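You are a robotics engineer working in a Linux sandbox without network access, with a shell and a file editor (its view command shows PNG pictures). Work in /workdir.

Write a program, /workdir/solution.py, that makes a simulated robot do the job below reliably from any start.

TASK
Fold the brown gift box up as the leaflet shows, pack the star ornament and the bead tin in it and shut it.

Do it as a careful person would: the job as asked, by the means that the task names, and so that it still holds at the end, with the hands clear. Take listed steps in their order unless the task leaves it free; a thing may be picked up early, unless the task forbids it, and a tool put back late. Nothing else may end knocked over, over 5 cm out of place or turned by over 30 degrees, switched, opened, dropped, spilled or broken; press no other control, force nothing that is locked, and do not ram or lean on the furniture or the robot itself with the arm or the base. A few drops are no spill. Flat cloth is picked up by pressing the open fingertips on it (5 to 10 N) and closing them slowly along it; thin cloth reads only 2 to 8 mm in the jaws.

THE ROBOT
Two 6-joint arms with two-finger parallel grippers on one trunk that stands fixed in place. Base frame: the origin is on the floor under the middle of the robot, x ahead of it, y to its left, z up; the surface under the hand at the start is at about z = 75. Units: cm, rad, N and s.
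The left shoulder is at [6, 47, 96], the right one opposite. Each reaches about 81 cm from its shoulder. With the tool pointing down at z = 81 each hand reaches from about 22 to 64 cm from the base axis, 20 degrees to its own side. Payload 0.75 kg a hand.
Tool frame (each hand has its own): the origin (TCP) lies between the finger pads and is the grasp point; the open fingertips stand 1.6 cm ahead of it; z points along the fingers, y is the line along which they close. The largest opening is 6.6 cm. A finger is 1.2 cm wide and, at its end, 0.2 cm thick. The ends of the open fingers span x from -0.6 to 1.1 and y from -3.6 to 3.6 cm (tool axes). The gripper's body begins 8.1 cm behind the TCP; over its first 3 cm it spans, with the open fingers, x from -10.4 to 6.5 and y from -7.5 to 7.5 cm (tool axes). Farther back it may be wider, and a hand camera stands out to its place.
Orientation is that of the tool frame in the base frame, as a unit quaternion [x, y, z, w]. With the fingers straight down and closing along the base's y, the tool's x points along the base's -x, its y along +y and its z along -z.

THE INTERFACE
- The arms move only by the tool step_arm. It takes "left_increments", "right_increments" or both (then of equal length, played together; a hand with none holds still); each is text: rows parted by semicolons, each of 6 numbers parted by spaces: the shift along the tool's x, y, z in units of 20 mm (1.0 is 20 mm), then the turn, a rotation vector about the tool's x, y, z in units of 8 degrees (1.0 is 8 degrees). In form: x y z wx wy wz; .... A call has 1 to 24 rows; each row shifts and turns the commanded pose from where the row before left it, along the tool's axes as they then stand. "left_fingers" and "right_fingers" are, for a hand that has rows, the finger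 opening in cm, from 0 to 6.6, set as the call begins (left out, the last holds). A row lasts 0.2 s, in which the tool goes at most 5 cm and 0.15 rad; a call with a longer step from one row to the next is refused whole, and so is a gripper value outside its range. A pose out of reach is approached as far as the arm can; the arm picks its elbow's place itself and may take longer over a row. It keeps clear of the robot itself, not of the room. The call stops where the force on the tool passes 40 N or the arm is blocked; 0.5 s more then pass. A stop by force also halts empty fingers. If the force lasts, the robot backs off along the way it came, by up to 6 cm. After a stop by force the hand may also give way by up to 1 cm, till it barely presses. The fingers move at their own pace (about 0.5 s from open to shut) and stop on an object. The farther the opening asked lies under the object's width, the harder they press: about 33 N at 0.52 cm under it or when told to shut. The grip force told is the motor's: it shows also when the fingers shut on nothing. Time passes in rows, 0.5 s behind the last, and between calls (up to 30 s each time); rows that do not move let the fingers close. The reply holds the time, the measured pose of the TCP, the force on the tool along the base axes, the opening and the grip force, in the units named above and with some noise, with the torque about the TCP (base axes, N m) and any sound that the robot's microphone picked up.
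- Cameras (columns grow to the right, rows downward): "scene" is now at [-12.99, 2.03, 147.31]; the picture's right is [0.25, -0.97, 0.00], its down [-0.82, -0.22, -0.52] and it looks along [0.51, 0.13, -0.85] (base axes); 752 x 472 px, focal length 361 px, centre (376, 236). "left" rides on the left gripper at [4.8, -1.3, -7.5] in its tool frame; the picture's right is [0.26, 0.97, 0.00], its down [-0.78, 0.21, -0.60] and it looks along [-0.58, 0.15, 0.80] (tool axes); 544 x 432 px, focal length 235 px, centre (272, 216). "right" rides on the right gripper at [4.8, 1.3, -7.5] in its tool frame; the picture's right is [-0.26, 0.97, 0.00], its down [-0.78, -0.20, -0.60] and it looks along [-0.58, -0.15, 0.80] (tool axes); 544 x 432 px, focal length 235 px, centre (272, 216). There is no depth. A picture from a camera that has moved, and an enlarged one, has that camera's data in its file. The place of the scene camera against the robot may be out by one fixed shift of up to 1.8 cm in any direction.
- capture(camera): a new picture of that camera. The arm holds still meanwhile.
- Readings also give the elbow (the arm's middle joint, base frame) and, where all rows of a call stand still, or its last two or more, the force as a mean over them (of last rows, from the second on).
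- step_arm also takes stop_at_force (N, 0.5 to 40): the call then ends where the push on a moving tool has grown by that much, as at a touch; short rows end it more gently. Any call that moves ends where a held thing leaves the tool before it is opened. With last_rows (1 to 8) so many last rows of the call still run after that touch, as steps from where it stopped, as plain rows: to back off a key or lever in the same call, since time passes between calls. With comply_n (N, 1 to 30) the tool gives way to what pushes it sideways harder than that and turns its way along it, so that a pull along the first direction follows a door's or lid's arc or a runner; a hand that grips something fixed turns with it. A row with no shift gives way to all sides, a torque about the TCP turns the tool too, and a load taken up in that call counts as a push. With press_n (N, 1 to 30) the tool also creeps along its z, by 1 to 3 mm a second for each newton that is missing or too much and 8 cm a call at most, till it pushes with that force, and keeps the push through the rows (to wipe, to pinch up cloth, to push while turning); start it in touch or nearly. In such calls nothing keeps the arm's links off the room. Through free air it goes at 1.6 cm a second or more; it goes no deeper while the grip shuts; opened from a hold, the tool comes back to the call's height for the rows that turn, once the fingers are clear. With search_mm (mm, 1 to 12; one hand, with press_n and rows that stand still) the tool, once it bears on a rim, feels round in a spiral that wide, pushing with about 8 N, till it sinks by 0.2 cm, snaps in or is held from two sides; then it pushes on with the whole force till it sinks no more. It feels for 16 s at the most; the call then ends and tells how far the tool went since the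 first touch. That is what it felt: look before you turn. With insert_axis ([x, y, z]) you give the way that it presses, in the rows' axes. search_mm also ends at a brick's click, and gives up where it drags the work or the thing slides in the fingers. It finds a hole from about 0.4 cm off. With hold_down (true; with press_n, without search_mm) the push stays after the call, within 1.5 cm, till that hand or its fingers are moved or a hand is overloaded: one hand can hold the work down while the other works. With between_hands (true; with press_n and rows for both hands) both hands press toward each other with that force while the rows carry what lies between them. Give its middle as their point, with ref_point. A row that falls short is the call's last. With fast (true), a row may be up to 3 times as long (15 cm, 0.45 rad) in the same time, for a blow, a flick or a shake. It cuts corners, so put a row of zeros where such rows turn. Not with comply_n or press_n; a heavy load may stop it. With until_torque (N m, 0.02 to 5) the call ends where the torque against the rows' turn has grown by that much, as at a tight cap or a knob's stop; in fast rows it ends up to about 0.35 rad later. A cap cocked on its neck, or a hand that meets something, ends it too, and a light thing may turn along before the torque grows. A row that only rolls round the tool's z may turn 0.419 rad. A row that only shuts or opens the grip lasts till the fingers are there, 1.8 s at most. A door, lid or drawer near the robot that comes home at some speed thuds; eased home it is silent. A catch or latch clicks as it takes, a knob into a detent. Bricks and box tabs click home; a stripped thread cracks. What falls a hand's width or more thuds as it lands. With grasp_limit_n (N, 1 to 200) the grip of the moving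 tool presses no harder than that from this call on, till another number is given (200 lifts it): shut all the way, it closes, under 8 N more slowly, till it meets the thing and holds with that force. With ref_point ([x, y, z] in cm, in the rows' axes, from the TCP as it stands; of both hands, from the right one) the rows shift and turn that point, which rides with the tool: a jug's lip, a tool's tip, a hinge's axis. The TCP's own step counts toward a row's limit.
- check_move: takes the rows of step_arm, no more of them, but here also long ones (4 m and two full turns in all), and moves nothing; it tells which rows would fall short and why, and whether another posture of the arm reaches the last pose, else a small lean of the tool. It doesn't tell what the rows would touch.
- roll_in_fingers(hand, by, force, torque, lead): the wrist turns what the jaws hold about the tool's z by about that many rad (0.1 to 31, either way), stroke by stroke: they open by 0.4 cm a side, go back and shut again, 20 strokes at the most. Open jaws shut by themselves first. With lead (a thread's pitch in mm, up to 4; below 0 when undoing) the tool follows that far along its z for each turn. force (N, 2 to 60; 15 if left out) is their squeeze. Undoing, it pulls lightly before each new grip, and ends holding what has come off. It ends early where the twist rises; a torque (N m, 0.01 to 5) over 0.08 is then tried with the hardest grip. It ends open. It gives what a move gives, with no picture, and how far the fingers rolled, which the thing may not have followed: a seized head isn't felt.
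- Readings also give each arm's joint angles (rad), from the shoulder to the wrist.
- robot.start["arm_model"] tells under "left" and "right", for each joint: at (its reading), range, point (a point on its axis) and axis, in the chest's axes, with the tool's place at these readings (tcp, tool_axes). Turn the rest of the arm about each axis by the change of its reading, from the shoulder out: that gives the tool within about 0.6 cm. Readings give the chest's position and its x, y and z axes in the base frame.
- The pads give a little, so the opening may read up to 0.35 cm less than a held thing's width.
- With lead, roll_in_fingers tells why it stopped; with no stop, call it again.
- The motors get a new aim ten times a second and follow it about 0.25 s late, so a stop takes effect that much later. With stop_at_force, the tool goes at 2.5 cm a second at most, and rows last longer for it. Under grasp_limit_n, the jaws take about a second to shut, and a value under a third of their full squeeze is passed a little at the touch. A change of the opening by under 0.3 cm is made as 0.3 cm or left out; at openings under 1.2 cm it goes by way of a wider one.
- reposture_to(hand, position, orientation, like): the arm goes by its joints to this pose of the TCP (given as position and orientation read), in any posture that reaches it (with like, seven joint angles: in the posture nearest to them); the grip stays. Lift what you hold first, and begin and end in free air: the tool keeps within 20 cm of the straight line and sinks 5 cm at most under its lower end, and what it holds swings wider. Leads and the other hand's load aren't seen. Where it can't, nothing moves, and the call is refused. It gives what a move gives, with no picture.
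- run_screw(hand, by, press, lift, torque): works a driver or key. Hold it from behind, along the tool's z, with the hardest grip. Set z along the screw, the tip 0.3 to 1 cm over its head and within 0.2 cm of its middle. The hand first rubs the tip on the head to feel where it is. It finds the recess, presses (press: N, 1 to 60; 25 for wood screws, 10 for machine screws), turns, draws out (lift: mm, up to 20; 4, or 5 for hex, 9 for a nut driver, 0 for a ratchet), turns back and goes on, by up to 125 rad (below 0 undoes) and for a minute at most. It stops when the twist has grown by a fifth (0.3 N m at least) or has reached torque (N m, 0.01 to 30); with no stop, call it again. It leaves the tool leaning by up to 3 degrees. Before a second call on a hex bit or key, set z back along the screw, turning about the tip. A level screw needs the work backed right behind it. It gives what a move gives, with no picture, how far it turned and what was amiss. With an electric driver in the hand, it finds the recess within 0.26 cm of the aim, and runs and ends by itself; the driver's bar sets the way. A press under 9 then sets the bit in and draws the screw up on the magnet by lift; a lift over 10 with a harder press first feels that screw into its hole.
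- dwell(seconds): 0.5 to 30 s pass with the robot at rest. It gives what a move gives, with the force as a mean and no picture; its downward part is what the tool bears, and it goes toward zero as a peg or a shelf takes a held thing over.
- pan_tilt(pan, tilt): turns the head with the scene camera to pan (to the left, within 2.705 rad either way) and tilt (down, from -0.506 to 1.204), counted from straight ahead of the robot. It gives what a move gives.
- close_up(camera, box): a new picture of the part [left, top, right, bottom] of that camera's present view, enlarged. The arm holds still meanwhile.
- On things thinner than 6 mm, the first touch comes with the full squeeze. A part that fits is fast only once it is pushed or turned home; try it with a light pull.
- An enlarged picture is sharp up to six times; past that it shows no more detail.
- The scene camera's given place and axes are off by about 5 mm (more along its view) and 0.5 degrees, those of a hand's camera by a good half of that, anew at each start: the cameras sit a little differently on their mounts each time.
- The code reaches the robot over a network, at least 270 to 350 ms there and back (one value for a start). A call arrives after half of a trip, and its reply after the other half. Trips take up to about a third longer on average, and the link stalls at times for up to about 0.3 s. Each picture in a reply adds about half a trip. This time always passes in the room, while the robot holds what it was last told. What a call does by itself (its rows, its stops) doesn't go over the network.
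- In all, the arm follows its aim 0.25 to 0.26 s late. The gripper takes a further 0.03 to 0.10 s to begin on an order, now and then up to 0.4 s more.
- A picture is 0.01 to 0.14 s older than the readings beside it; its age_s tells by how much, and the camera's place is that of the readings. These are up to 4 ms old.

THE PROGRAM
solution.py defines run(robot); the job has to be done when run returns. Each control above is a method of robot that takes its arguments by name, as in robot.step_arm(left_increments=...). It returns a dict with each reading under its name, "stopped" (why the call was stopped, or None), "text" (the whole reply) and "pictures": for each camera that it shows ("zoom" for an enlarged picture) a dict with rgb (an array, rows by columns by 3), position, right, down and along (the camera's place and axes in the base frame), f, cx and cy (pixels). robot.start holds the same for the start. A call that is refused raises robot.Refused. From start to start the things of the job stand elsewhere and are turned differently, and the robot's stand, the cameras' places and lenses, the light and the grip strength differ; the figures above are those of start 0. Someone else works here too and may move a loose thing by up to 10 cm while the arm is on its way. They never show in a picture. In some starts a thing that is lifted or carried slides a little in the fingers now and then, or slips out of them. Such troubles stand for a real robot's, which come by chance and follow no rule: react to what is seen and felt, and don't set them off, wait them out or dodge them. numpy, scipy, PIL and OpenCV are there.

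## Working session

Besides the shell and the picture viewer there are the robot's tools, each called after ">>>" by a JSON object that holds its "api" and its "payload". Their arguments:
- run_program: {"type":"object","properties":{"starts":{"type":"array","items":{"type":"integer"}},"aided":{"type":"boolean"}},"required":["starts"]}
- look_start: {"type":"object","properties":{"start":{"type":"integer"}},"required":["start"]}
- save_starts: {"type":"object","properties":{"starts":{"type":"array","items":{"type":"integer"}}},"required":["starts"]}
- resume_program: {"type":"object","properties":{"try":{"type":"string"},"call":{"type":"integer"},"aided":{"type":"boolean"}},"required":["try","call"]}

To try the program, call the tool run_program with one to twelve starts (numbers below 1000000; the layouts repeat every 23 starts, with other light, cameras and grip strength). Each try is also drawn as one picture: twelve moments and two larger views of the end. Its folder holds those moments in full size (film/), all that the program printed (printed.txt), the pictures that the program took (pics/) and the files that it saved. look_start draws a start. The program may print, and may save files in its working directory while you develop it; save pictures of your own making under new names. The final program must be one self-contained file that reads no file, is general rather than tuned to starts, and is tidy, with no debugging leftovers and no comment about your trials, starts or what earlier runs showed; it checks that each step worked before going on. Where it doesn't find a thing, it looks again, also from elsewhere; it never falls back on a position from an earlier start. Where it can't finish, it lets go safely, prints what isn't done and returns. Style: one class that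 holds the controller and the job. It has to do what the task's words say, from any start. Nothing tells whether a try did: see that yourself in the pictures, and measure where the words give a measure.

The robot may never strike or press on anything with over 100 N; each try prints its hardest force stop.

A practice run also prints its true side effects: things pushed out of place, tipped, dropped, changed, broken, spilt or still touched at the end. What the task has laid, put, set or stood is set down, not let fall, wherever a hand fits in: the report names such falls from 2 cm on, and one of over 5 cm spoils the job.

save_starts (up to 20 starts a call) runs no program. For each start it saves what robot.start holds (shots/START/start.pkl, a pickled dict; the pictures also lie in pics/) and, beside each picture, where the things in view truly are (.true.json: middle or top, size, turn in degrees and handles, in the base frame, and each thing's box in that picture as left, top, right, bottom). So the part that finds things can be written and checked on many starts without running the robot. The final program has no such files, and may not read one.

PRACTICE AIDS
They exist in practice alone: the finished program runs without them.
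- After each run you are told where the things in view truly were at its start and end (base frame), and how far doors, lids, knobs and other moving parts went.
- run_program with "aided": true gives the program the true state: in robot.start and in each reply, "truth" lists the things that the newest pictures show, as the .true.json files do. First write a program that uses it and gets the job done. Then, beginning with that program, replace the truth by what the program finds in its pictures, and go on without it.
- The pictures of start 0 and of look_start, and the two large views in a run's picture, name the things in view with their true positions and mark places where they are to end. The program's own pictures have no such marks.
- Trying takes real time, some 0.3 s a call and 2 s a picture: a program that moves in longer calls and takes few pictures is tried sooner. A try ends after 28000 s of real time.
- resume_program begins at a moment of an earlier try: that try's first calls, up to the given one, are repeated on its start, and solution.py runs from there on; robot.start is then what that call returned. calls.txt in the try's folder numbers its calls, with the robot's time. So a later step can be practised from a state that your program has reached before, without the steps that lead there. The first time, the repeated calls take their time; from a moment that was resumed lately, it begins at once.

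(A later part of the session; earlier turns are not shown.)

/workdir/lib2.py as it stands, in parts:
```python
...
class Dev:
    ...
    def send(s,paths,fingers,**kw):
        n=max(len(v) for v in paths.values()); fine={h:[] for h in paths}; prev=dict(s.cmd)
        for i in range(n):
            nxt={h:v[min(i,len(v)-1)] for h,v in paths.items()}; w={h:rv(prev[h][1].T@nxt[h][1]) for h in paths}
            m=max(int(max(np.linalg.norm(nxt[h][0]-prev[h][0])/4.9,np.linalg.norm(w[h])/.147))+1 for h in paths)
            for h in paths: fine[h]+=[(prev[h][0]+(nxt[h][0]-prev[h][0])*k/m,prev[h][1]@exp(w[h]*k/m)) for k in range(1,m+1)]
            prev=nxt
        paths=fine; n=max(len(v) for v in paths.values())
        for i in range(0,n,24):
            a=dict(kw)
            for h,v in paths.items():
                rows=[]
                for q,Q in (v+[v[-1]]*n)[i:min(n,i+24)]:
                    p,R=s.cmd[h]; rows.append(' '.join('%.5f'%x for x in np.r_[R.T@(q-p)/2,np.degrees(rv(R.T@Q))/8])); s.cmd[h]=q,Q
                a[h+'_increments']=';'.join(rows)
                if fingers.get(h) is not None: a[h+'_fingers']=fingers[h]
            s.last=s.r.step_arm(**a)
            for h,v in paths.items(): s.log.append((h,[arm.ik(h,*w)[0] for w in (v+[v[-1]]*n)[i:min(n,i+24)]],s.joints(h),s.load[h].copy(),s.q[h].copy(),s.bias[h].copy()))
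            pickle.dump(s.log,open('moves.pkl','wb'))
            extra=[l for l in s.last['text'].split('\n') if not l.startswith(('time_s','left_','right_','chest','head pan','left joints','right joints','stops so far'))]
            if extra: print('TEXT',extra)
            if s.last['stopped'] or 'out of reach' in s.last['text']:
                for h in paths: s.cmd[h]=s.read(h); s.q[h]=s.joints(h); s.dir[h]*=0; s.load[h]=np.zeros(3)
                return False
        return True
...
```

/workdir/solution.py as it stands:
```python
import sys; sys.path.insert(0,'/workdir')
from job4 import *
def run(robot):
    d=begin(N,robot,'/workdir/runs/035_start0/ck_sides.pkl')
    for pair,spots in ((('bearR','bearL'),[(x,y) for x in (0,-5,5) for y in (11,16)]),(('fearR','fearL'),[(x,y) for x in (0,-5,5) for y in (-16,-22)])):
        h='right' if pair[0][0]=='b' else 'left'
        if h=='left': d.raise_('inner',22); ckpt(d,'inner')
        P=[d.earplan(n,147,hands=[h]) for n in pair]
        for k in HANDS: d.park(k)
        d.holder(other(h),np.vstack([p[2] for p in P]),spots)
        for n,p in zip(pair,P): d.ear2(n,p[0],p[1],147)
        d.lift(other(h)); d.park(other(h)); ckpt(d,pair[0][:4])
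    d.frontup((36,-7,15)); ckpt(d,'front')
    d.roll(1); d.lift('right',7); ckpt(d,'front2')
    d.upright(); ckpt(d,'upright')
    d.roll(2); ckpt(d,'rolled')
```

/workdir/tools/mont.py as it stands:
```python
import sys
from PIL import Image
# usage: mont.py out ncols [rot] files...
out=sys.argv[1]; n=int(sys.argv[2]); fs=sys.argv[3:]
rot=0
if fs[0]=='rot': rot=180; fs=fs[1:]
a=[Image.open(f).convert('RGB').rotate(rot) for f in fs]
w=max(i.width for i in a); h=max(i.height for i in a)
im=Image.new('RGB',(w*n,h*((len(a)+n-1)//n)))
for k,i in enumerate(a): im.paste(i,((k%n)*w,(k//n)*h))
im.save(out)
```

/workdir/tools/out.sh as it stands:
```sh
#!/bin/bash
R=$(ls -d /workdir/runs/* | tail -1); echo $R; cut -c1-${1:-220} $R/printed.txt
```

```bash
cd /workdir; cat box.py arm.py tools/mk.py tools/mock.py lib.py vk.py
```

```text
import numpy as np, cv2
from kin import rodr
from scipy.spatial.transform import Rotation as Rot
T=0.3
def _panels():
    P={}
    def add(n,parent,pt,axis,poly,bound):
        P[n]=dict(parent=parent,pt=np.array([*pt,T/2]),axis=np.array([*axis,0.]),poly=np.array(poly,float),bound=bound)
    # bound = indices of edges that are creases
    add('base',None,(0,0),(1,0),[(7.65,-8.15),(7.65,8.15),(-7.65,8.15),(-7.65,-8.15)],(0,1,2,3))
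    add('front','base',(0,8.15),(1,0),[(-7.65,8.15),(7.65,8.15),(7.8,8.6),(7.8,13.26),(-7.8,13.26),(-7.8,8.6)],(0,3))
    add('top','front',(0,13.26),(1,0),[(-7.35,13.26),(7.35,13.26),(7.35,13.94),(-7.35,13.94)],(0,2))
    add('inner','top',(0,13.94),(1,0),[(-7.35,13.94),(7.35,13.94),(7.1,18.82),(5.85,18.82),(5.7,19.12),(2.55,19.12),(2.4,18.82),(-2.4,18.82),(-2.55,19.12),(-5.7,19.12),(-5.85,18.82),(-7.1,18.82)],(0,))
    add('back','base',(0,-8.15),(-1,0),[(7.65,-8.15),(-7.65,-8.15),(-7.65,-13.26),(7.65,-13.26)],(0,2))
    add('lid','back',(0,-13.26),(-1,0),[(7.25,-13.26),(-7.25,-13.26),(-7.25,-28.5),(7.25,-28.5)],(0,1,2,3))
    add('flap','lid',(0,-28.5),(-1,0),[(6.8,-28.5),(-6.8,-28.5),(-5.6,-32.67),(5.6,-32.67)],(0,))
    for k,g in (('L',1),('R',-1)):
        m=lambda L:[(g*x,y) for x,y in L]
        add('side'+k,'base',(g*7.65,0),(0,-g),m([(7.65,7.83),(7.65,-7.83),(12.77,-7.83),(12.77,7.83)]),(0,1,3))
        add('fear'+k,'side'+k,(g*10,7.82),(1,0),m([(7.93,7.82),(12.55,7.82),(12.55,11.9),(11.5,13.83),(7.93,13.83)]),(0,))
        add('bear'+k,'side'+k,(g*10,-7.82),(-1,0),m([(7.93,-7.82),(12.55,-7.82),(12.55,-11.6),(11.55,-13.52),(7.93,-13.52)]),(0,))
        add('wing'+k,'lid',(g*7.18,-20),(0,-g),m([(7.18,-27.8),(7.18,-13.8),(8.2,-13.96),(9.35,-14.95),(10.55,-16.5),(11.62,-18.45),(11.62,-26.07)]),(0,))
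    for p in P.values():
        a=p['poly']; b=np.roll(a,-1,0); p['sgn']=np.sign(np.sum(a[:,0]*b[:,1]-a[:,1]*b[:,0]))
    return P
PANELS=_panels()
SLOTS=[np.array([(g*2.35,7.33),(g*6.0,7.33),(g*6.0,7.79),(g*2.35,7.79)]) for g in (1,-1)]
def frames(pose,ang):
    """pose (R,t) of B; returns panel->(R,t) taking flat coords to world"""
    F={}
    for n,p in PANELS.items():
        if p['parent'] is None: F[n]=pose; continue
        R,t=F[p['parent']]; Q=rodr(p['axis'],np.radians(ang.get(n,0.)))
        F[n]=(R@Q,t+R@(p['pt']-Q@p['pt']))
    return F
def pose2(x,y,yaw,z=75.): return rodr([0,0,1],np.radians(yaw)),np.array([x,y,z],float)
def _samples(step=.35):
    S={}
    for n,p in PANELS.items():
        rows=[]
        loops=[(p['poly'],p['sgn'],p['bound'])]
        if n=='base': loops+=[(s,-np.sign(s[0,0]),()) for s in SLOTS]
        for a,sg,bound in loops:
            for i in range(len(a)):
                if i in bound: continue
                u,v=a[i],a[(i+1)%len(a)]; L=np.linalg.norm(v-u); d=(v-u)/L; k=max(1,int(L/step))
                for f in (np.arange(k)+.5)/k: rows.append([*(u+(v-u)*f),*d,sg*d[1],-sg*d[0]])
        S[n]=np.array(rows).reshape(-1,6)
    return S
SAMPLES=_samples()
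def proj(c,P):
    d=P-c['position']; z=d@c['along']; z=np.maximum(z,.1)
    return np.stack([c['cx']-.5+c['f']*(d@c['right'])/z,c['cy']-.5+c['f']*(d@c['down'])/z],-1)
def inpoly(poly,q):
    a=poly[:,None,:]; b=np.roll(poly,-1,0)[:,None,:]
    cr=((a[...,1]>q[:,1])!=(b[...,1]>q[:,1]))&(q[:,0]<(b[...,0]-a[...,0])*(q[:,1]-a[...,1])/(b[...,1]-a[...,1]+1e-12)+a[...,0])
    return cr.sum(0)%2==1
def hits(F,eye,P,skip=None):
    """for rays eye->P: (hidden before P, card behind P)"""
    hid=np.zeros(len(P),bool); beh=hid.copy()
    for n,(R,t) in F.items():
        if n==skip: continue
        e=(eye-t)@R; q=(P-t)@R; z=T if e[2]>0 else 0.
        dz=q[:,2]-e[2]; s=(z-e[2])/np.where(np.abs(dz)<1e-9,1e-9,dz)
        ins=inpoly(PANELS[n]['poly'],(e+(q-e)*s[:,None])[:,:2])&(s>0)
        gap=(s-1)*np.linalg.norm(q-e,axis=1)
        hid|=ins&(gap<-.1); beh|=ins&(gap>.1)
    return hid,beh
def edge_points(F,c,names=None):
    """visible outline points of each panel's camera-facing face: name-> (local pts, local dirs, local normals, dark(edge face visible), card behind)"""
    out={}
    eye=c['position']
    for n in names or PANELS:
        S=SAMPLES[n]
        if not len(S): continue
        R,t=F[n]; e=(eye-t)@R
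        L=np.c_[S[:,:2],np.full(len(S),T if e[2]>T/2 else 0.)]; W=L@R.T+t
        hid,beh=hits(F,eye,W,n)
        v=e-L; v/=np.linalg.norm(v,axis=1)[:,None]
        dark=(v[:,:2]*S[:,4:6]).sum(1)
        ok=~hid&((W-eye)@c['along']>2)&(np.abs(v[:,2])>.08)
        z=np.zeros(ok.sum())
        out[n]=(L[ok],np.c_[S[ok,2:4],z],np.c_[S[ok,4:6],z],dark[ok],beh[ok])
    return out
def moved(c,x,about):
    Q=Rot.from_rotvec(np.radians(x[3:6])).as_matrix(); d=dict(c)
    d['position']=about+x[:3]+Q@(c['position']-about)
    for k in ('right','down','along'): d[k]=Q@c[k]
    return d
def samp(im,uv): return cv2.remap(im,uv[...,0].astype('f'),uv[...,1].astype('f'),cv2.INTER_LINEAR,borderMode=cv2.BORDER_REPLICATE)
def prep(c):
    if 'log' not in c:
        im=cv2.GaussianBlur(c['rgb'].astype('f'),(0,0),.7); c['log']=np.log(im+8)
        c['card']=((im[...,0]>im[...,1]*1.04)&(im[...,0]>im[...,2]*1.2)&(im[...,0]>45)).astype('f')
    return c
def match(F,c,reach,names=None):
    """-> list of (name, local pts, image normal, measured uv, weight)"""
    H,Wd=c['rgb'].shape[:2]; out=[]
    offs=np.arange(-reach-2,reach+2.01,.5)
    for n,(L,D,N,dark,beh) in edge_points(F,c,names).items():
        if not len(L): continue
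        R,t=F[n]; uv=proj(c,L@R.T+t); d=proj(c,(L+.05*D)@R.T+t)-uv; o=proj(c,(L+.05*N)@R.T+t)-uv
        nn=np.c_[d[:,1],-d[:,0]]; nn/=np.linalg.norm(nn,axis=1)[:,None]+1e-12; nn*=np.sign((nn*o).sum(1))[:,None]
        ok=(uv[:,0]>3)&(uv[:,1]>3)&(uv[:,0]<Wd-4)&(uv[:,1]<H-4)
        if not ok.any(): continue
        L,uv,nn=L[ok],uv[ok],nn[ok]
        G=uv[:,None]+nn[:,None]*offs[None,:,None]
        pr=samp(c['log'],G)[...,0]; cd=samp(c['card'],G)
        if 'mask' in c: cd=cd*(samp(c['mask'],G)<.01)
        pr=np.exp(pr)
        g=(pr[:,2:-6]-pr[:,6:-2])/pr[:,:-8]*cd[:,:-8]; oo=offs[4:-4]
        k=np.argmax(g*(1-.3*np.abs(oo)/reach),1); i=np.arange(len(k)); kk=np.clip(k,1,len(oo)-2)
        a,b,e=g[i,kk-1],g[i,kk],g[i,kk+1]; sub=np.clip(.5*(a-e)/np.minimum(a-2*b+e,-1e-6),-1,1)
        good=(g[i,k]>.15)&(k==kk)
        out.append((n,L[good],nn[good],(uv+nn*(oo[kk]+.5*sub)[:,None])[good],len(L)))
    return out
def draw(F,c,scale=1):
    im=cv2.resize(c['rgb'],None,fx=scale,fy=scale).copy()
    for n,(L,*_) in edge_points(F,c).items():
        R,t=F[n]
        for u in (proj(c,L@R.T+t)+.5)*scale-.5:
            if np.abs(u).max()<5000: cv2.circle(im,(int(round(u[0])),int(round(u[1]))),1,(255,0,255),-1)
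    return im
from scipy.optimize import least_squares
def fit_cam(F,c,about,x0=None,sig=(.6,.6,.6,3,3,3),reaches=(30,20,12,8,5,3,3)):
    prep(c); x0=np.zeros(6) if x0 is None else np.array(x0,float); x=x0.copy(); sig=np.array(sig)
    for reach in reaches:
        M=match(F,moved(c,x,about),reach)
        W=np.vstack([L@F[n][0].T+F[n][1] for n,L,*_ in M]); N=np.vstack([m[2] for m in M]); U=np.vstack([m[3] for m in M])
        res=lambda x:((proj(moved(c,x,about),W)-U)*N).sum(1)
        for it in range(3):
            r=res(x); J=np.stack([(res(x+1e-3*e)-r)/1e-3 for e in np.eye(6)],1)
            w=1/(1+(r/max(.6,reach/4))**2)/ 4
            Hs=J.T@(J*w[:,None])+np.diag(1/sig**2)
            x=x-np.linalg.solve(Hs,J.T@(w*r)+(x-x0)/sig**2)
    r=res(x)
    return x,dict(n=len(r),tot=sum(m[4] for m in M),inl=int((np.abs(r)<1).sum()),med=round(float(np.median(np.abs(r))),2),sd=np.round(np.sqrt(np.diag(np.linalg.inv(Hs))),2))
import numpy as np
from scipy.spatial.transform import Rotation as Rot
UPPER,FORE,HAND,CRANK=30.585,30.0,19.98,0.1958
LIMITS=np.array([[-3.05,3.05],[-1.81,1.22],[.035,3.1],[-3.05,3.05],[-1.83,2.199],[-3.05,3.05]])
SH={'left':np.array([6,47,96.]),'right':np.array([6,-47,96.])}
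def Rz(a): c,s=np.cos(a),np.sin(a); return np.array([[c,-s,0],[s,c,0],[0,0,1.]])
def Ry(a): c,s=np.cos(a),np.sin(a); return np.array([[c,0,s],[0,1,0],[-s,0,c]])
def fk(h,q,full=False):
    A=Rz(q[0]); e=SH[h]+UPPER*(A@Ry(q[1]+CRANK))[:,2]; B=A@Ry(q[1]+q[2]); w=e+FORE*B[:,2]
    C=B@Rz(q[3]); R=C@Ry(q[4])@Rz(q[5]); p=w+HAND*R[:,2]
    if not full: return p,R
    return p,R,np.array([SH[h],SH[h],e,w,w,w]),np.array([A[:,2],A[:,1],A[:,1],B[:,2],C[:,1],R[:,2]])
def ik(h,p,R):
    w=p-HAND*R[:,2]-SH[h]; D=np.linalg.norm(w); slack=UPPER+FORE-D; D=min(D,UPPER+FORE-1e-6)
    g=np.arctan2(np.hypot(w[0],w[1]),w[2])
    a=g-np.arccos((UPPER**2+D*D-FORE**2)/(2*UPPER*D)); b=g+np.arccos((FORE**2+D*D-UPPER**2)/(2*FORE*D))
    q0=np.arctan2(w[1],w[0]); M=(Rz(q0)@Ry(b)).T@R
    return np.array([q0,a-CRANK,b-a+CRANK,np.arctan2(M[1,2],M[0,2]),np.arccos(np.clip(M[2,2],-1,1)),np.arctan2(M[2,1],-M[2,0])]),slack
def jac(h,q):
    p,R,P,A=fk(h,q,True); return np.vstack([np.cross(A,p-P).T,A.T])
import sys,os; sys.path.insert(0,'/workdir')
import tools.mock as MK, lib2, pickle, runpy, re
ck=re.search(r"'(/workdir/runs/.*?pkl)'",open('/workdir/solution.py').read())[1]; st=pickle.load(open(ck,'rb'))
r=MK.Robot(0); r.now.update(st['last'])
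for h in lib2.HANDS: r.now[h+'_position']=st['cmd'][h][0].tolist(); r.now[h+'_orientation']=lib2.Rot.from_matrix(st['cmd'][h][1]).as_quat().tolist()
lib2.Dev.locate=lambda s,*a,**k:None
def rec(s,tag,h):
    f=sys._getframe(1); fn=f.f_code.co_name; f=f.f_locals; name=f['S'].name if 'S' in f else f.get('name')
    if fn=='frontup' and tag=='rest': s.ang.update(front=22,top=10,inner=45)
    elif name=='inner': s.ang.update(top=14,inner=14)
    elif name and tag in ('rolled','gathered','top'): s.ang[name]={'rolled':25,'gathered':51,'top':82}[tag]
lib2.Dev.rec=rec; os.makedirs('/tmp/mock',exist_ok=True); os.chdir('/tmp/mock')
runpy.run_path('/workdir/solution.py')['run'](r); print('time',r.t)
"""kinematic dry run: python tools/mock.py start"""
import sys,os,pickle,json,runpy; sys.path.insert(0,'/workdir')
import numpy as np
from scipy.spatial.transform import Rotation as Rot
from tools.lay import truth
class Robot:
    class Refused(Exception): pass
    def __init__(s,n):
        s.start=pickle.load(open(f'/workdir/shots/{n}/start.pkl','rb')); s.T=list(truth(n).values()); s.start['truth']=s.T
        s.now={k:v for k,v in s.start.items() if k!='pictures'}; s.now['text']='time_s'; s.t=0
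    def step_arm(s,**a):
        for h in ('left','right'):
            if h+'_increments' in a:
                p=np.array(s.now[h+'_position']); R=Rot.from_quat(s.now[h+'_orientation']); rows=a[h+'_increments'].split(';'); assert len(rows)<=24
                for r in rows:
                    v=np.array(r.split(),float); assert np.linalg.norm(v[:3])<2.5 and np.linalg.norm(v[3:])*8<8.59
                    p=p+R.apply(2*v[:3]); R=R*Rot.from_rotvec(np.radians(8*v[3:]))
                s.now[h+'_position']=p.tolist(); s.now[h+'_orientation']=R.as_quat().tolist()
                if h+'_fingers' in a: assert 0<=a[h+'_fingers']<=6.6; s.now[h+'_opening']=max(.2,a[h+'_fingers'])
        s.t+=len(rows)*.2+.85; return dict(s.now)
    def capture(s,camera): s.t+=.5; return dict(s.now,pictures={camera:s.start['pictures'][camera]})
    def dwell(s,seconds): s.t+=seconds; return dict(s.now)
if __name__=='__main__':
    import lib2; os.makedirs('/tmp/mock',exist_ok=True); os.chdir('/tmp/mock')
    lib2.Dev.locate=lambda s,*a,**k:s.ang.update({k:0 for k in lib2.BX.PANELS if k not in s.ang})
    def rec(s,tag,h):
        v={'rolled':25,'gathered':51,'top':82}.get(tag)
        f=sys._getframe(1).f_locals; name=f['S'].name if 'S' in f else f.get('name')
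        if v: s.ang[name]=v
    lib2.Dev.rec=rec
    for n in sys.argv[1:]:
        r=Robot(int(n)); runpy.run_path('/workdir/solution.py')['run'](r); print('time',r.t)
import numpy as np, cv2, pickle
from scipy.spatial.transform import Rotation as Rot
from scipy.optimize import least_squares
def unit(v):
    v=np.asarray(v,float); return v/np.linalg.norm(v)
def rot(axis,deg): return Rot.from_rotvec(unit(axis)*np.radians(deg)).as_matrix()
def frame(z,y):
    z=unit(z); y=np.asarray(y,float); y=unit(y-z*(y@z)); return np.column_stack([np.cross(y,z),y,z])
def rv(R): return Rot.from_matrix(R).as_rotvec()
class Dev:
    def __init__(s,robot):
        s.r=robot; s.last=robot.start; s.cmd={h:s.read(h) for h in ('left','right')}; s.n=0
    def read(s,h):
        return np.array(s.last[h+'_position'],float), Rot.from_quat(s.last[h+'_orientation']).as_matrix()
    def force(s,h): return np.array(s.last[h+'_ft_force'])
    def rows(s,h,poses):
        p,R=s.cmd[h]; out=[]
        for q,Q in poses:
            out.append(np.r_[R.T@(q-p)/2, np.degrees(rv(R.T@Q))/8]); p,R=q,Q
        return ';'.join(' '.join('%.5f'%v for v in r) for r in out)
    def interp(s,a,b,step=3.0,ang=7.5,n=None):
        w=rv(a[1].T@b[1])
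        if n is None: n=max(1,int(np.ceil(max(np.linalg.norm(b[0]-a[0])/step,np.degrees(np.linalg.norm(w))/ang))))
        return [(a[0]+(b[0]-a[0])*k/n, a[1]@Rot.from_rotvec(w*k/n).as_matrix()) for k in range(1,n+1)]
    def play(s,paths,fingers={},**kw):
        n=max(len(v) for v in paths.values())
        paths={h:list(v)+[v[-1]]*(n-len(v)) for h,v in paths.items()}
        for i in range(0,n,24):
            a=dict(kw)
            for h,v in paths.items():
                a[h+'_increments']=s.rows(h,v[i:i+24])
                if h in fingers: a[h+'_fingers']=fingers[h]
            s.last=s.r.step_arm(**a); s.n+=1
            for h,v in paths.items(): s.cmd[h]=v[i:i+24][-1]
            if s.last['stopped'] or 'out of reach' in s.last['text']:
                print('STOPPED',s.last['stopped'])
                for h in paths: s.cmd[h]=s.read(h)
                return False
        return True
    def path(s,h,way,step=3.0,ang=7.5):
        out=[]; a=s.cmd[h]
        for p,R in way:
            b=(np.asarray(p,float),a[1] if R is None else R); out+=s.interp(a,b,step,ang); a=b
        return out
    def go(s,h,p,R=None,f=None,step=3.0,**kw):
        return s.play({h:s.path(h,[(p,R)],step)},{} if f is None else {h:f},**kw)
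    def show(s,h,tag=''):
        p,R=s.read(h); q,Q=s.cmd[h]
        print(tag,h,'cmd',np.round(q,2),'read-cmd',np.round(p-q,2),'rot',np.round(np.degrees(rv(R@Q.T)),1),'F',s.force(h),'op',s.last[h+'_opening'],s.last[h+'_grasp_force'])
    def pic(s,cam,name=None,box=None):
        r=s.r.capture(camera=cam) if box is None else s.r.close_up(camera=cam,box=[int(b) for b in box]); s.n+=1
        p=r['pictures'][cam if box is None else 'zoom']
        if 'truth' in r: s.truth={t['name'].replace('brown gift box','').strip() or 'box':t for t in r['truth']}
        if name:
            cv2.imwrite(name+'.png',p['rgb'][...,::-1]); pickle.dump((p,{k:v for k,v in s.last.items() if k!='pictures'},r.get('truth')),open(name+'.pkl','wb'))
        return p

from kin import Kin
import box as BX
from tools.tips import corners
np.set_printoptions(precision=2,suppress=True,linewidth=200)
UP=np.array([0,0,1.])
class Dev2(Dev):
    def __init__(s,robot):
        super().__init__(robot)
        s.kin={h:Kin(robot.start,h) for h in ('left','right')} if 'arm_model' in robot.start else None
        s.err={h:np.zeros(6) for h in ('left','right')}; s.mount={}; s.ang={}; s.op={'left':6.6,'right':6.6}
    def q(s,h): return np.array(s.last[h+'_joint angles'])[[0,1,3,4,5,6]]
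    def calib(s,h,c):
        g=1 if h=='right' else -1
        right=np.array([-.2565*g,.9665,0]); along=unit([-.5765,-.153*g,.8027]); right=unit(right-along*(right@along))
        cam=dict(position=np.array([4.82,1.29*g,-7.45]),right=right,along=along,down=np.cross(along,right),f=c['f'],cx=c['cx'],cy=c['cy'])
        u=corners(c,h)
        if h=='left': u[:,0]=543-u[:,0]
        P=np.array([(.9,-3.33*g,1.6),(-.15,-3.33*g,1.6),(.92,3.33*g,1.6),(-.15,3.33*g,1.6)])
        r=least_squares(lambda t:(BX.proj(dict(cam,position=t),P)-u).ravel(),cam['position'],loss='soft_l1')
        print('mount',h,r.x,np.abs(r.fun).max()); cam['position']=r.x; s.mount[h]=cam
    def handpic(s,h,name=None):
        c=s.pic(h,name); p,R=s.read(h); m=s.mount[h]
        c=dict(c,position=p+R@m['position'],right=R@m['right'],down=R@m['down'],along=R@m['along'])
        c['mask']=None
        dark=(cv2.GaussianBlur(c['rgb'],(0,0),1).max(2)<55).astype(np.uint8)
        c['mask']=cv2.dilate(cv2.morphologyEx(dark,cv2.MORPH_OPEN,np.ones((13,13))),np.ones((9,9))).astype('f')
        return c
    def setbox(s):
        t=s.truth['box']; s.B=BX.pose2(*t['centre'][:2],t['yaw']-180)
    def angles(s,tag='',cam='scene',name=None):
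        s.pic(cam,name); N={'right side':'sideR','left side':'sideL','right front ear':'fearR','left front ear':'fearL','right back ear':'bearR','left back ear':'bearL','front wall':'front','wall top':'top','inner wall':'inner','back wall':'back','lid':'lid','lid flap':'flap','right lid wing':'wingR','left lid wing':'wingL'}
        a={N[k]:t['now'] for k,t in s.truth.items() if k in N}; s.ang.update(a); b=s.truth.get('box',{})
        print(tag,'box',b.get('centre'),b.get('yaw'),b.get('tilt'),{k:v for k,v in a.items() if abs(v)>.5})
    def locate(s,h,name=None,**kw):
        c=s.handpic(h); p,R=s.read(h); F=BX.frames(s.B,s.ang)
        x,i=BX.fit_cam(F,c,p,s.err[h],**kw); s.err[h]=x
        print('err',h,x,i)
        if name: cv2.imwrite(name+'.png',BX.draw(F,BX.moved(c,x,p))[...,::-1])
    def W(s,p): return s.B[0]@np.asarray(p,float)+s.B[1]
    def V(s,v): return s.B[0]@np.asarray(v,float)
    def true(s,h):
        p,R=s.read(h); e=s.err[h]; return p+e[:3],Rot.from_rotvec(np.radians(e[3:])).as_matrix()@R
    def tipB(s,h,tip):
        p,R=s.true(h); return s.B[0].T@(p+R@np.asarray(tip)-s.B[1])
    def aim(s,h,pB,RB,tip):
        """command pose that puts tool point tip at box point pB"""
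        R=s.B[0]@RB; p=s.W(pB)-R@np.asarray(tip,float); e=s.err[h]
        return p-e[:3],Rot.from_rotvec(-np.radians(e[3:])).as_matrix()@R
    def goB(s,h,pB,RB,tip,**kw): return s.go(h,*s.aim(h,pB,RB,tip),**kw)
    def play(s,paths,fingers={},**kw):
        ok=super().play(paths,fingers,**kw)
        extra=[l for l in s.last['text'].split('\n') if not l.startswith(('time_s','left_','right_','chest','head pan','left joints','right joints'))]
        if extra: print('TEXT',extra)
        return ok
"""vectorised kinematics for planning"""
import numpy as np
from arm import UPPER,FORE,HAND,CRANK,LIMITS,SH
def ikv(h,p,R):
    w=p-HAND*R[...,2]-SH[h]; D=np.linalg.norm(w,axis=-1); slack=UPPER+FORE-D; D=np.clip(D,1,UPPER+FORE-1e-6)
    g=np.arctan2(np.hypot(w[...,0],w[...,1]),w[...,2])
    a=g-np.arccos((UPPER**2+D*D-FORE**2)/(2*UPPER*D)); b=g+np.arccos((FORE**2+D*D-UPPER**2)/(2*FORE*D))
    q0=np.arctan2(w[...,1],w[...,0]); c,s,cb,sb=np.cos(q0),np.sin(q0),np.cos(b),np.sin(b)
    A=np.stack([np.stack([c*cb,s*cb,-sb],-1),np.stack([-s,c,0*c],-1),np.stack([c*sb,s*sb,cb],-1)],-2); M=A@R
    return np.stack([q0,a-CRANK,b-a+CRANK,np.arctan2(M[...,1,2],M[...,0,2]),np.arccos(np.clip(M[...,2,2],-1,1)),np.arctan2(M[...,2,1],-M[...,2,0])],-1),slack
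def marginv(h,p,R):
    """p (...,n,3), R (...,n,3,3) -> min margin over n"""
    q,slack=ikv(h,p,R); back=p-12*R[...,2]
    m=np.minimum.reduce([(slack-.5)/8,q[...,4]-.3,(q-LIMITS[:,0]).min(-1)-.04,(LIMITS[:,1]-q).min(-1)-.04,np.maximum(back[...,0]-26,back[...,2]-87.5)/8]).min(-1)
    if p.shape[-2]>1: m=np.where(np.abs(np.diff(q,axis=-2)).max((-1,-2))>2.5,-1,m)
    return m
```

```bash
cd /workdir; sed -i "s/if fingers.get(h) is not None: a\[h+'_fingers'\]=fingers\[h\]/if fingers.get(h) is not None: a[h+'_fingers']=float(np.clip(fingers[h],0,6.6))/" lib2.py; python tools/mk.py 2>&1 | grep -v taken | tail -20
```

```text
bearR (0.19487676104387175, 'right') (1, 0)
bearL (0.08411904091649003, 'right') (1, 0)
holder left [  0.    16.     0.     0.   270.     0.54   4.38   7.6    5.11]
CKPT bear call 121 t 186.4
inner site left 0.0 -25 1 margin 0.10
CKPT inner call 131 t 186.4
fearR (0.1364227787865513, 'left') (1, 0)
fearL (0.188192540120141, 'left') (-1, 8)
holder right [  0.   -16.     0.     0.   270.     0.55   8.6    7.6    4.75]
CKPT fear call 161 t 186.4
frontup 0.1359944001800794 (1, 10, 0)
holder right [  0.    -2.    35.    50.   135.     0.35   4.14   4.21   1.33]
CKPT front call 178 t 186.4
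roll 0.20370653569685254 (1, 10, 0)
CKPT front2 call 188 t 186.4
upright (0.0, 1, 0, 0.5850740586704881, np.float64(6.921004340438969)) [0. 0.]
CKPT upright call 198 t 186.4
roll 0.20370653569685254 (1, 10, 0)
CKPT rolled call 215 t 186.4
time 271.50000000000017
```

>>> {"api": "resume_program", "payload": {"try": "035_start0", "call": 90, "aided": true}}

```text
start 0: the program ran to its end; ended at 509 s after 173 calls; force stops 0; side effects: gift box right back ear is still touched; gift box left back ear is still touched; picture: runs/046_start0/film.png
truly, at the start (base frame, cm): brown gift box middle [42.7, -3.7, 75.1], turned 168.0 degrees; star ornament middle [35.1, 19.8, 76.4], turned -58.0 degrees; brown gift box inside top [42.7, -3.9, 75.3], turned 168.0 degrees; bead tin middle [43.7, 23.2, 76.4], turned -68.0 degrees; brown gift box right back ear middle [30.6, -12.1, 75.1], turned to 0.0 degrees (shut 90.0, open 0.0); ornament board middle [39.5, 21.5, 75.3], turned -68.0 degrees; brown gift box right side middle [32.7, -1.6, 75.1], turned to -0.0 degrees (shut 90.0, open 0.0); brown gift box right front ear middle [35.0, 8.9, 75.1], turned to -0.0 degrees (shut 90.0, open 0.0); brown gift box back wall middle [40.5, -14.2, 75.1], turned to -0.0 degrees (shut 90.0, open 0.0); brown gift box inner wall middle [46.1, 12.4, 75.1], turned to 0.0 degrees (shut 90.0, open 0.0); brown gift box right lid wing middle [29.4, -22.6, 75.1], turned to 0.0 degrees (shut 90.0, open 0.0); brown gift box wall top middle [45.5, 9.6, 75.1], turned to -0.0 degrees (shut 90.0, open 0.0); brown gift box front wall middle [44.9, 6.8, 75.1], turned to -0.0 degrees (shut 90.0, open 0.0); folded yellow t-shirt middle [40.0, 41.5, 78.1], turned -89.0 degrees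; brown gift box lid middle [38.4, -24.2, 75.1], turned to 0.0 degrees (shut 90.0, open 0.0); folded red t-shirt middle [41.0, 41.9, 76.0], turned -91.0 degrees
truly, at the end (base frame, cm): brown gift box middle [35.0, -7.4, 75.1], turned -165.0 degrees; star ornament middle [35.0, 20.0, 76.4], turned -60.0 degrees; brown gift box inside top [35.1, -7.5, 75.3], turned -165.0 degrees; bead tin middle [43.7, 23.2, 76.4], turned -70.0 degrees; brown gift box inner wall middle [32.3, 2.9, 82.1], turned to 57.3 degrees (shut 90.0, open 0.0); brown gift box back wall middle [37.8, -17.7, 75.2], turned to 0.2 degrees (shut 90.0, open 0.0); brown gift box right back ear middle [32.4, -16.7, 77.9], turned to 80.6 degrees (shut 90.0, open 0.0); brown gift box left back ear middle [42.3, -14.2, 78.0], turned to 76.4 degrees (shut 90.0, open 0.0); brown gift box left front ear middle [37.8, 1.9, 78.1], turned to 81.6 degrees (shut 90.0, open 0.0); brown gift box front wall middle [32.5, 2.0, 77.2], turned to 52.7 degrees (shut 90.0, open 0.0); brown gift box right front ear middle [28.2, -0.9, 77.9], turned to 85.6 degrees (shut 90.0, open 0.0); brown gift box lid middle [40.5, -27.6, 75.2], turned to -0.2 degrees (shut 90.0, open 0.0); brown gift box right side middle [27.5, -9.4, 77.7], turned to 86.3 degrees (shut 90.0, open 0.0); brown gift box left side middle [42.8, -5.3, 77.7], turned to 82.2 degrees (shut 90.0, open 0.0); brown gift box right lid wing middle [31.8, -30.3, 75.2], turned to 0.8 degrees (shut 90.0, open 0.0); brown gift box left lid wing middle [49.4, -25.5, 75.2], turned to 0.6 degrees (shut 90.0, open 0.0)
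truly, parts that move: brown gift box right back ear turns from 90 (shut) to 0 (open) degrees: 0 at the start, -1.2 to 146.7 on the way, 80.6 at the end; brown gift box right side turns from 90 (shut) to 0 (open) degrees: -0 at the start, -0 to 86.4 on the way, 86.3 at the end; brown gift box right front ear turns from 90 (shut) to 0 (open) degrees: -0 at the start, -1 to 146.9 on the way, 85.6 at the end; brown gift box back wall turns from 90 (shut) to 0 (open) degrees: -0 at the start, -0.7 to 0.2 on the way, 0.2 at the end; brown gift box inner wall turns from 90 (shut) to 0 (open) degrees: 0 at the start, 0 to 97.9 on the way, 57.3 at the end; brown gift box right lid wing turns from 90 (shut) to 0 (open) degrees: 0 at the start, 0 to 1 on the way, 0.8 at the end; brown gift box wall top turns from 90 (shut) to 0 (open) degrees: -0 at the start, -0.1 to 14.6 on the way, 3.1 at the end; brown gift box front wall turns from 90 (shut) to 0 (open) degrees: -0 at the start, -0.3 to 93.1 on the way, 52.7 at the end
-165.0 0 front=48 top=3 inner=52 sideL=76 fearL=82 bearL=85 sideR=83 fearR=86 bearR=87 op 4.84 0.0 miss [0.13 0.04 0.09]
side 91 4.8 box [35.4, -7.5, 75.1] -165.0 0 front=48 top=3 inner=52 sideL=76 fearL=82 bearL=85 sideR=84 fearR=86 bearR=87 op 4.84 0.0 miss [ 0.44 -0.1   0.27]
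pressed box [35.2, -7.5, 75.1] -165.0 0 front=48 top=3 inner=52 sideL=76 fearL=82 bearL=83 sideR=84 fearR=86 bearR=86 op 4.8 0.1 miss [ 0.3  -0.12  0.26]
CKPT upright call 236 t 475.5
roll 0.18536263470595432 (1, 10, 0)
[50.  3. 52.] 5.6 box [35.1, -7.5, 75.1] -165.0 0 front=51 top=3 inner=52 sideL=76 fearL=82 bearL=83 sideR=84 fearR=86 bearR=86 op 5.58 0.0 miss [ 0.04 -0.   -0.04]
[66.  5. 58.] 5.6 box [35.1, -7.5, 75.1] -165.0 0 front=66 top=3 inner=58 sideL=76 fearL=82 bearL=83 sideR=84 fearR=86 bearR=86 op 5.58 0.0 miss [0.21 0.06 0.03]
[80.  6. 64.] 5.6 box [35.1, -7.5, 75.1] -165.0 0 front=76 top=5 inner=70 sideL=76 fearL=86 bearL=82 sideR=84 fearR=87 bearR=86 op 5.58 0.0 miss [ 0.19  0.22 -0.19]
[85.  8. 78.] 5.6 box [35.1, -7.5, 75.1] -165.0 0 front=82 top=8 inner=82 sideL=76 fearL=90 bearL=82 sideR=84 fearR=88 bearR=86 op 5.62 0.3 miss [ 0.24  0.17 -0.23]
[86. 10. 95.] 5.4 box [35.1, -7.5, 75.1] -165.0 0 front=88 top=7 inner=83 sideL=77 fearL=99 bearL=82 sideR=84 fearR=89 bearR=85 op 5.34 1.5 miss [ 0.27 -0.39  0.63]
[ 86.  11. 112.] 3.4 box [35.1, -7.5, 75.1] -165.0 0 front=92 top=4 inner=87 sideL=78 fearL=104 bearL=81 sideR=84 fearR=120 bearR=84 op 3.59 7.3 miss [ 0.27 -0.4   1.35]
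[ 87.  13. 128.] 2.7 box [35.1, -7.5, 75.1] -165.0 0 front=93 top=5 inner=88 sideL=80 fearL=106 bearL=80 sideR=84 fearR=131 bearR=84 op 3.31 19.3 miss [ 0.29 -0.76  2.15]
[ 88.  17. 140.] 1.9 box [35.1, -7.5, 75.1] -165.0 0 front=93 top=3 inner=93 sideL=80 fearL=105 bearL=80 sideR=84 fearR=126 bearR=83 op 3.2 29.8 miss [ 0.3  -1.04  2.71]
[ 89  55 118] 1.3 box [35.1, -7.5, 75.1] -165.0 0 front=92 top=2 inner=96 sideL=81 fearL=104 bearL=79 sideR=84 fearR=123 bearR=83 op 2.69 32.9 miss [ 0.28 -1.03  3.32]
[90 90 90] 1.0 box [35.1, -7.5, 75.1] -165.0 0 front=92 top=2 inner=97 sideL=82 fearL=104 bearL=79 sideR=85 fearR=123 bearR=83 op 2.61 32.8 miss [ 0.28 -1.12  3.76]
shut box [35.1, -7.5, 75.1] -165.0 0 front=92 top=2 inner=98 sideL=82 fearL=103 bearL=78 sideR=86 fearR=122 bearR=82 op 2.5 32.9 miss [ 0.32 -1.06  3.73]
rest box [35.0, -7.4, 75.1] -165.0 0 front=53 top=3 inner=57 sideL=82 fearL=82 bearL=76 sideR=86 fearR=86 bearR=81 op 2.5 0.1 miss [ 0.3   0.13 -0.36]
CKPT rolled call 263 t 508.2
```

```bash
cd /workdir; tools/out.sh 220 | grep -v '^TEXT' | head -60; ls runs/046_start0
```

```text
/workdir/runs/046_start0
bearR (0.19487676104387175, 'right') (1, 0)
bearL (0.08411904091649003, 'right') (1, 0)
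holder left [  0.    16.     0.     0.   270.     0.54   4.38   7.6    5.11]
rest box [36.7, -5.8, 75.2] -160.0 0 sideR=79 bearR=85 op 2.5 0.0 miss [ 0.21  0.28 -0.3 ]
rest box [36.7, -5.8, 75.1] -161.0 0 sideL=78 bearL=84 bearR=85 op 2.5 0.0 miss [-0.22  0.02 -0.28]
CKPT bear call 124 t 268.8
inner site left 0.0 -25 1 margin 0.11
rolled box [36.6, -5.7, 75.2] -161.0 0 top=13 inner=35 sideL=78 bearL=84 sideR=79 bearR=85 op 5.26 5.6 miss [-0.09  0.1  -0.41]
rest box [36.7, -5.8, 75.2] -161.0 0 top=2 inner=14 sideL=78 bearL=84 sideR=79 bearR=85 op 6.36 0.1 miss [ 0.04 -0.13 -0.13]
inner site left 0.0 -25 1 margin 0.11
rolled box [36.6, -5.7, 75.2] -161.0 0 top=5 inner=60 sideL=78 bearL=84 sideR=79 bearR=85 op 4.64 8.3 miss [-0.08  0.21 -0.47]
rest box [36.7, -5.9, 75.2] -161.0 0 top=3 inner=30 sideL=78 bearL=84 sideR=79 bearR=85 op 6.08 0.0 miss [ 0.02 -0.04 -0.09]
CKPT inner call 149 t 318.3
fearR (0.15554851158702476, 'left') (1, 0)
fearL (0.17595816852688986, 'left') (-1, 8)
holder right [  0.   -16.     0.     0.   270.     0.54   8.51   7.6    3.82]
rest box [36.6, -6.0, 75.2] -160.0 0 top=3 inner=30 bearL=84 sideR=79 fearR=86 bearR=85 op 2.5 0.0 miss [-0.06 -0.39  0.16]
rest box [36.4, -6.3, 75.2] -159.0 0 top=3 inner=30 sideL=78 fearL=82 bearL=84 fearR=86 bearR=85 op 2.5 0.1 miss [-0.31  0.05 -0.17]
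CKPT fear call 184 t 398.3
frontup 0.12391093246332363 (1, 10, 1)
held box [36.5, -6.4, 75.2] -159.0 0 top=2 inner=40 sideL=78 fearL=81 bearL=84 sideR=79 fearR=85 bearR=85 op 0.2 32.8 miss [ 0.03 -0.43  0.25]
carried box [35.8, -7.3, 75.2] -165.0 0 front=3 top=11 inner=60 sideL=78 fearL=81 bearL=84 sideR=79 fearR=85 bearR=85 op 0.2 32.9 miss [-0.11 -0.14  0.09]
holder right [  0.    -2.    25.    50.   135.     0.34   2.68   6.16   1.33]
curled box [35.9, -7.3, 75.1] -165.0 0 top=10 inner=95 sideL=78 fearL=81 bearL=84 sideR=79 fearR=85 bearR=85 op 0.2 33.0 miss [ 0.24 -0.03 -0.21]
top box [35.9, -7.3, 75.1] -165.0 0 front=52 top=4 inner=49 sideL=78 fearL=81 bearL=84 sideR=79 fearR=85 bearR=85 op 0.2 32.9 miss [ 0.17 -0.24  0.11]
rest box [35.9, -7.3, 75.1] -165.0 0 front=26 top=3 inner=52 sideL=78 fearL=81 bearL=84 sideR=79 fearR=85 bearR=85 op 2.5 0.2 miss [-0.27 -0.37 -0.12]
CKPT front call 208 t 437.9
roll 0.19578766343876153 (1, 10, 0)
up box [35.9, -7.4, 75.1] -165.0 0 front=89 top=3 inner=52 sideL=77 fearL=89 bearL=84 sideR=78 fearR=89 bearR=85 op 0.0 26.0 miss [ 0.26 -0.24  0.56]
rest box [35.9, -7.4, 75.1] -165.0 0 front=49 top=3 inner=52 sideL=77 fearL=82 bearL=84 sideR=78 fearR=86 bearR=85 op 0.0 25.8 miss [ 0.2  -0.1  -0.02]
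CKPT front2 call 221 t 460.5
upright (0.5, 1, 10, 0.5229152360562126, np.float64(3.5607760177185854)) [0.18 0.25]
over box [35.8, -7.4, 75.1] -165.0 0 front=48 top=3 inner=52 sideL=77 fearL=82 bearL=84 sideR=78 fearR=86 bearR=85 op 6.59 0.1 miss [-0.08  0.02 -0.11]
on box [35.8, -7.4, 75.1] -165.0 0 front=48 top=3 inner=52 sideL=77 fearL=82 bearL=84 sideR=78 fearR=86 bearR=85 op 6.59 0.1 miss [-0.   -0.06 -0.05]
side 84 5.5 box [35.6, -7.4, 75.1] -165.0 0 front=48 top=3 inner=52 sideL=75 fearL=82 bearL=84 sideR=80 fearR=86 bearR=85 op 5.42 0.0 miss [-0.05 -0.13  0.03]
side 88 4.9 box [35.4, -7.5, 75.1] -165.0 0 front=48 top=3 inner=52 sideL=76 fearL=82 bearL=85 sideR=83 fearR=86 bearR=87 op 4.84 0.0 miss [0.13 0.04 0.09]
side 91 4.8 box [35.4, -7.5, 75.1] -165.0 0 front=48 top=3 inner=52 sideL=76 fearL=82 bearL=85 sideR=84 fearR=86 bearR=87 op 4.84 0.0 miss [ 0.44 -0.1   0.27]
pressed box [35.2, -7.5, 75.1] -165.0 0 front=48 top=3 inner=52 sideL=76 fearL=82 bearL=83 sideR=84 fearR=86 bearR=86 op 4.8 0.1 miss [ 0.3  -0.12  0.26]
CKPT upright call 236 t 475.5
roll 0.18536263470595432 (1, 10, 0)
[50.  3. 52.] 5.6 box [35.1, -7.5, 75.1] -165.0 0 front=51 top=3 inner=52 sideL=76 fearL=82 bearL=83 sideR=84 fearR=86 bearR=86 op 5.58 0.0 miss [ 0.04 -0.   -0.04]
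[66.  5. 58.] 5.6 box [35.1, -7.5, 75.1] -165.0 0 front=66 top=3 inner=58 sideL=76 fearL=82 bearL=83 sideR=84 fearR=86 bearR=86 op 5.58 0.0 miss [0.21 0.06 0.03]
[80.  6. 64.] 5.6 box [35.1, -7.5, 75.1] -165.0 0 front=76 top=5 inner=70 sideL=76 fearL=86 bearL=82 sideR=84 fearR=87 bearR=86 op 5.58 0.0 miss [ 0.19  0.22 -0.19]
[85.  8. 78.] 5.6 box [35.1, -7.5, 75.1] -165.0 0 front=82 top=8 inner=82 sideL=76 fearL=90 bearL=82 sideR=84 fearR=88 bearR=86 op 5.62 0.3 miss [ 0.24  0.17 -0.23]
[86. 10. 95.] 5.4 box [35.1, -7.5, 75.1] -165.0 0 front=88 top=7 inner=83 sideL=77 fearL=99 bearL=82 sideR=84 fearR=89 bearR=85 op 5.34 1.5 miss [ 0.27 -0.39  0.63]
[ 86.  11. 112.] 3.4 box [35.1, -7.5, 75.1] -165.0 0 front=92 top=4 inner=87 sideL=78 fearL=104 bearL=81 sideR=84 fearR=120 bearR=84 op 3.59 7.3 miss [ 0.27 -0.4   1.35]
[ 87.  13. 128.] 2.7 box [35.1, -7.5, 75.1] -165.0 0 front=93 top=5 inner=88 sideL=80 fearL=106 bearL=80 sideR=84 fearR=131 bearR=84 op 3.31 19.3 miss [ 0.29 -0.76  2.15]
[ 88.  17. 140.] 1.9 box [35.1, -7.5, 75.1] -165.0 0 front=93 top=3 inner=93 sideL=80 fearL=105 bearL=80 sideR=84 fearR=126 bearR=83 op 3.2 29.8 miss [ 0.3  -1.04  2.71]
[ 89  55 118] 1.3 box [35.1, -7.5, 75.1] -165.0 0 front=92 top=2 inner=96 sideL=81 fearL=104 bearL=79 sideR=84 fearR=123 bearR=83 op 2.69 32.9 miss [ 0.28 -1.03  3.32]
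[90 90 90] 1.0 box [35.1, -7.5, 75.1] -165.0 0 front=92 top=2 inner=97 sideL=82 fearL=104 bearL=79 sideR=85 fearR=123 bearR=83 op 2.61 32.8 miss [ 0.28 -1.12  3.76]
shut box [35.1, -7.5, 75.1] -165.0 0 front=92 top=2 inner=98 sideL=82 fearL=103 bearL=78 sideR=86 fearR=122 bearR=82 op 2.5 32.9 miss [ 0.32 -1.06  3.73]
rest box [35.0, -7.4, 75.1] -165.0 0 front=53 top=3 inner=57 sideL=82 fearL=82 bearL=76 sideR=86 fearR=86 bearR=81 op 2.5 0.1 miss [ 0.3   0.13 -0.36]
CKPT rolled call 263 t 508.2
calls.txt
ck_bear.pkl
ck_fear.pkl
ck_front.pkl
ck_front2.pkl
ck_inner.pkl
ck_rolled.pkl
ck_upright.pkl
film
film.png
moves.pkl
pics
printed.txt
r15.pkl
r15.png
r16.pkl
r16.png
r17.pkl
r17.png
r18.pkl
r18.png
r19.pkl
r19.png
r20.pkl
r20.png
r21.pkl
r21.png
r22.pkl
r22.png
r23.pkl
r23.png
r24.pkl
r24.png
r25.pkl
r25.png
r26.pkl
r26.png
r27.pkl
r27.png
r28.pkl
r28.png
r29.pkl
r29.png
r30.pkl
r30.png
r31.pkl
r31.png
r32.pkl
r32.png
r33.pkl
r33.png
r34.pkl
r34.png
r35.pkl
r35.png
r36.pkl
r36.png
r37.pkl
r37.png
r38.pkl
r38.png
r39.pkl
r39.png
r40.pkl
r40.png
r41.pkl
r41.png
r42.pkl
r42.png
r43.pkl
r43.png
r44.pkl
r44.png
r45.pkl
r45.png
r46.pkl
r46.png
r47.pkl
r47.png
solution.py
up0.png
```

```bash
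cd /workdir; R=runs/046_start0; python tools/mont.py m.png 3 $R/r32.png $R/r35.png $R/r36.png $R/r39.png $R/r40.png $R/r41.png $R/r42.png $R/r45.png $R/r47.png; ls $R/film
```

```text
00_186s.png
01_210s.png
02_225s.png
03_250s.png
04_279s.png
05_312s.png
06_329s.png
07_368s.png
08_409s.png
09_456s.png
10_480s.png
11_509s.png
```

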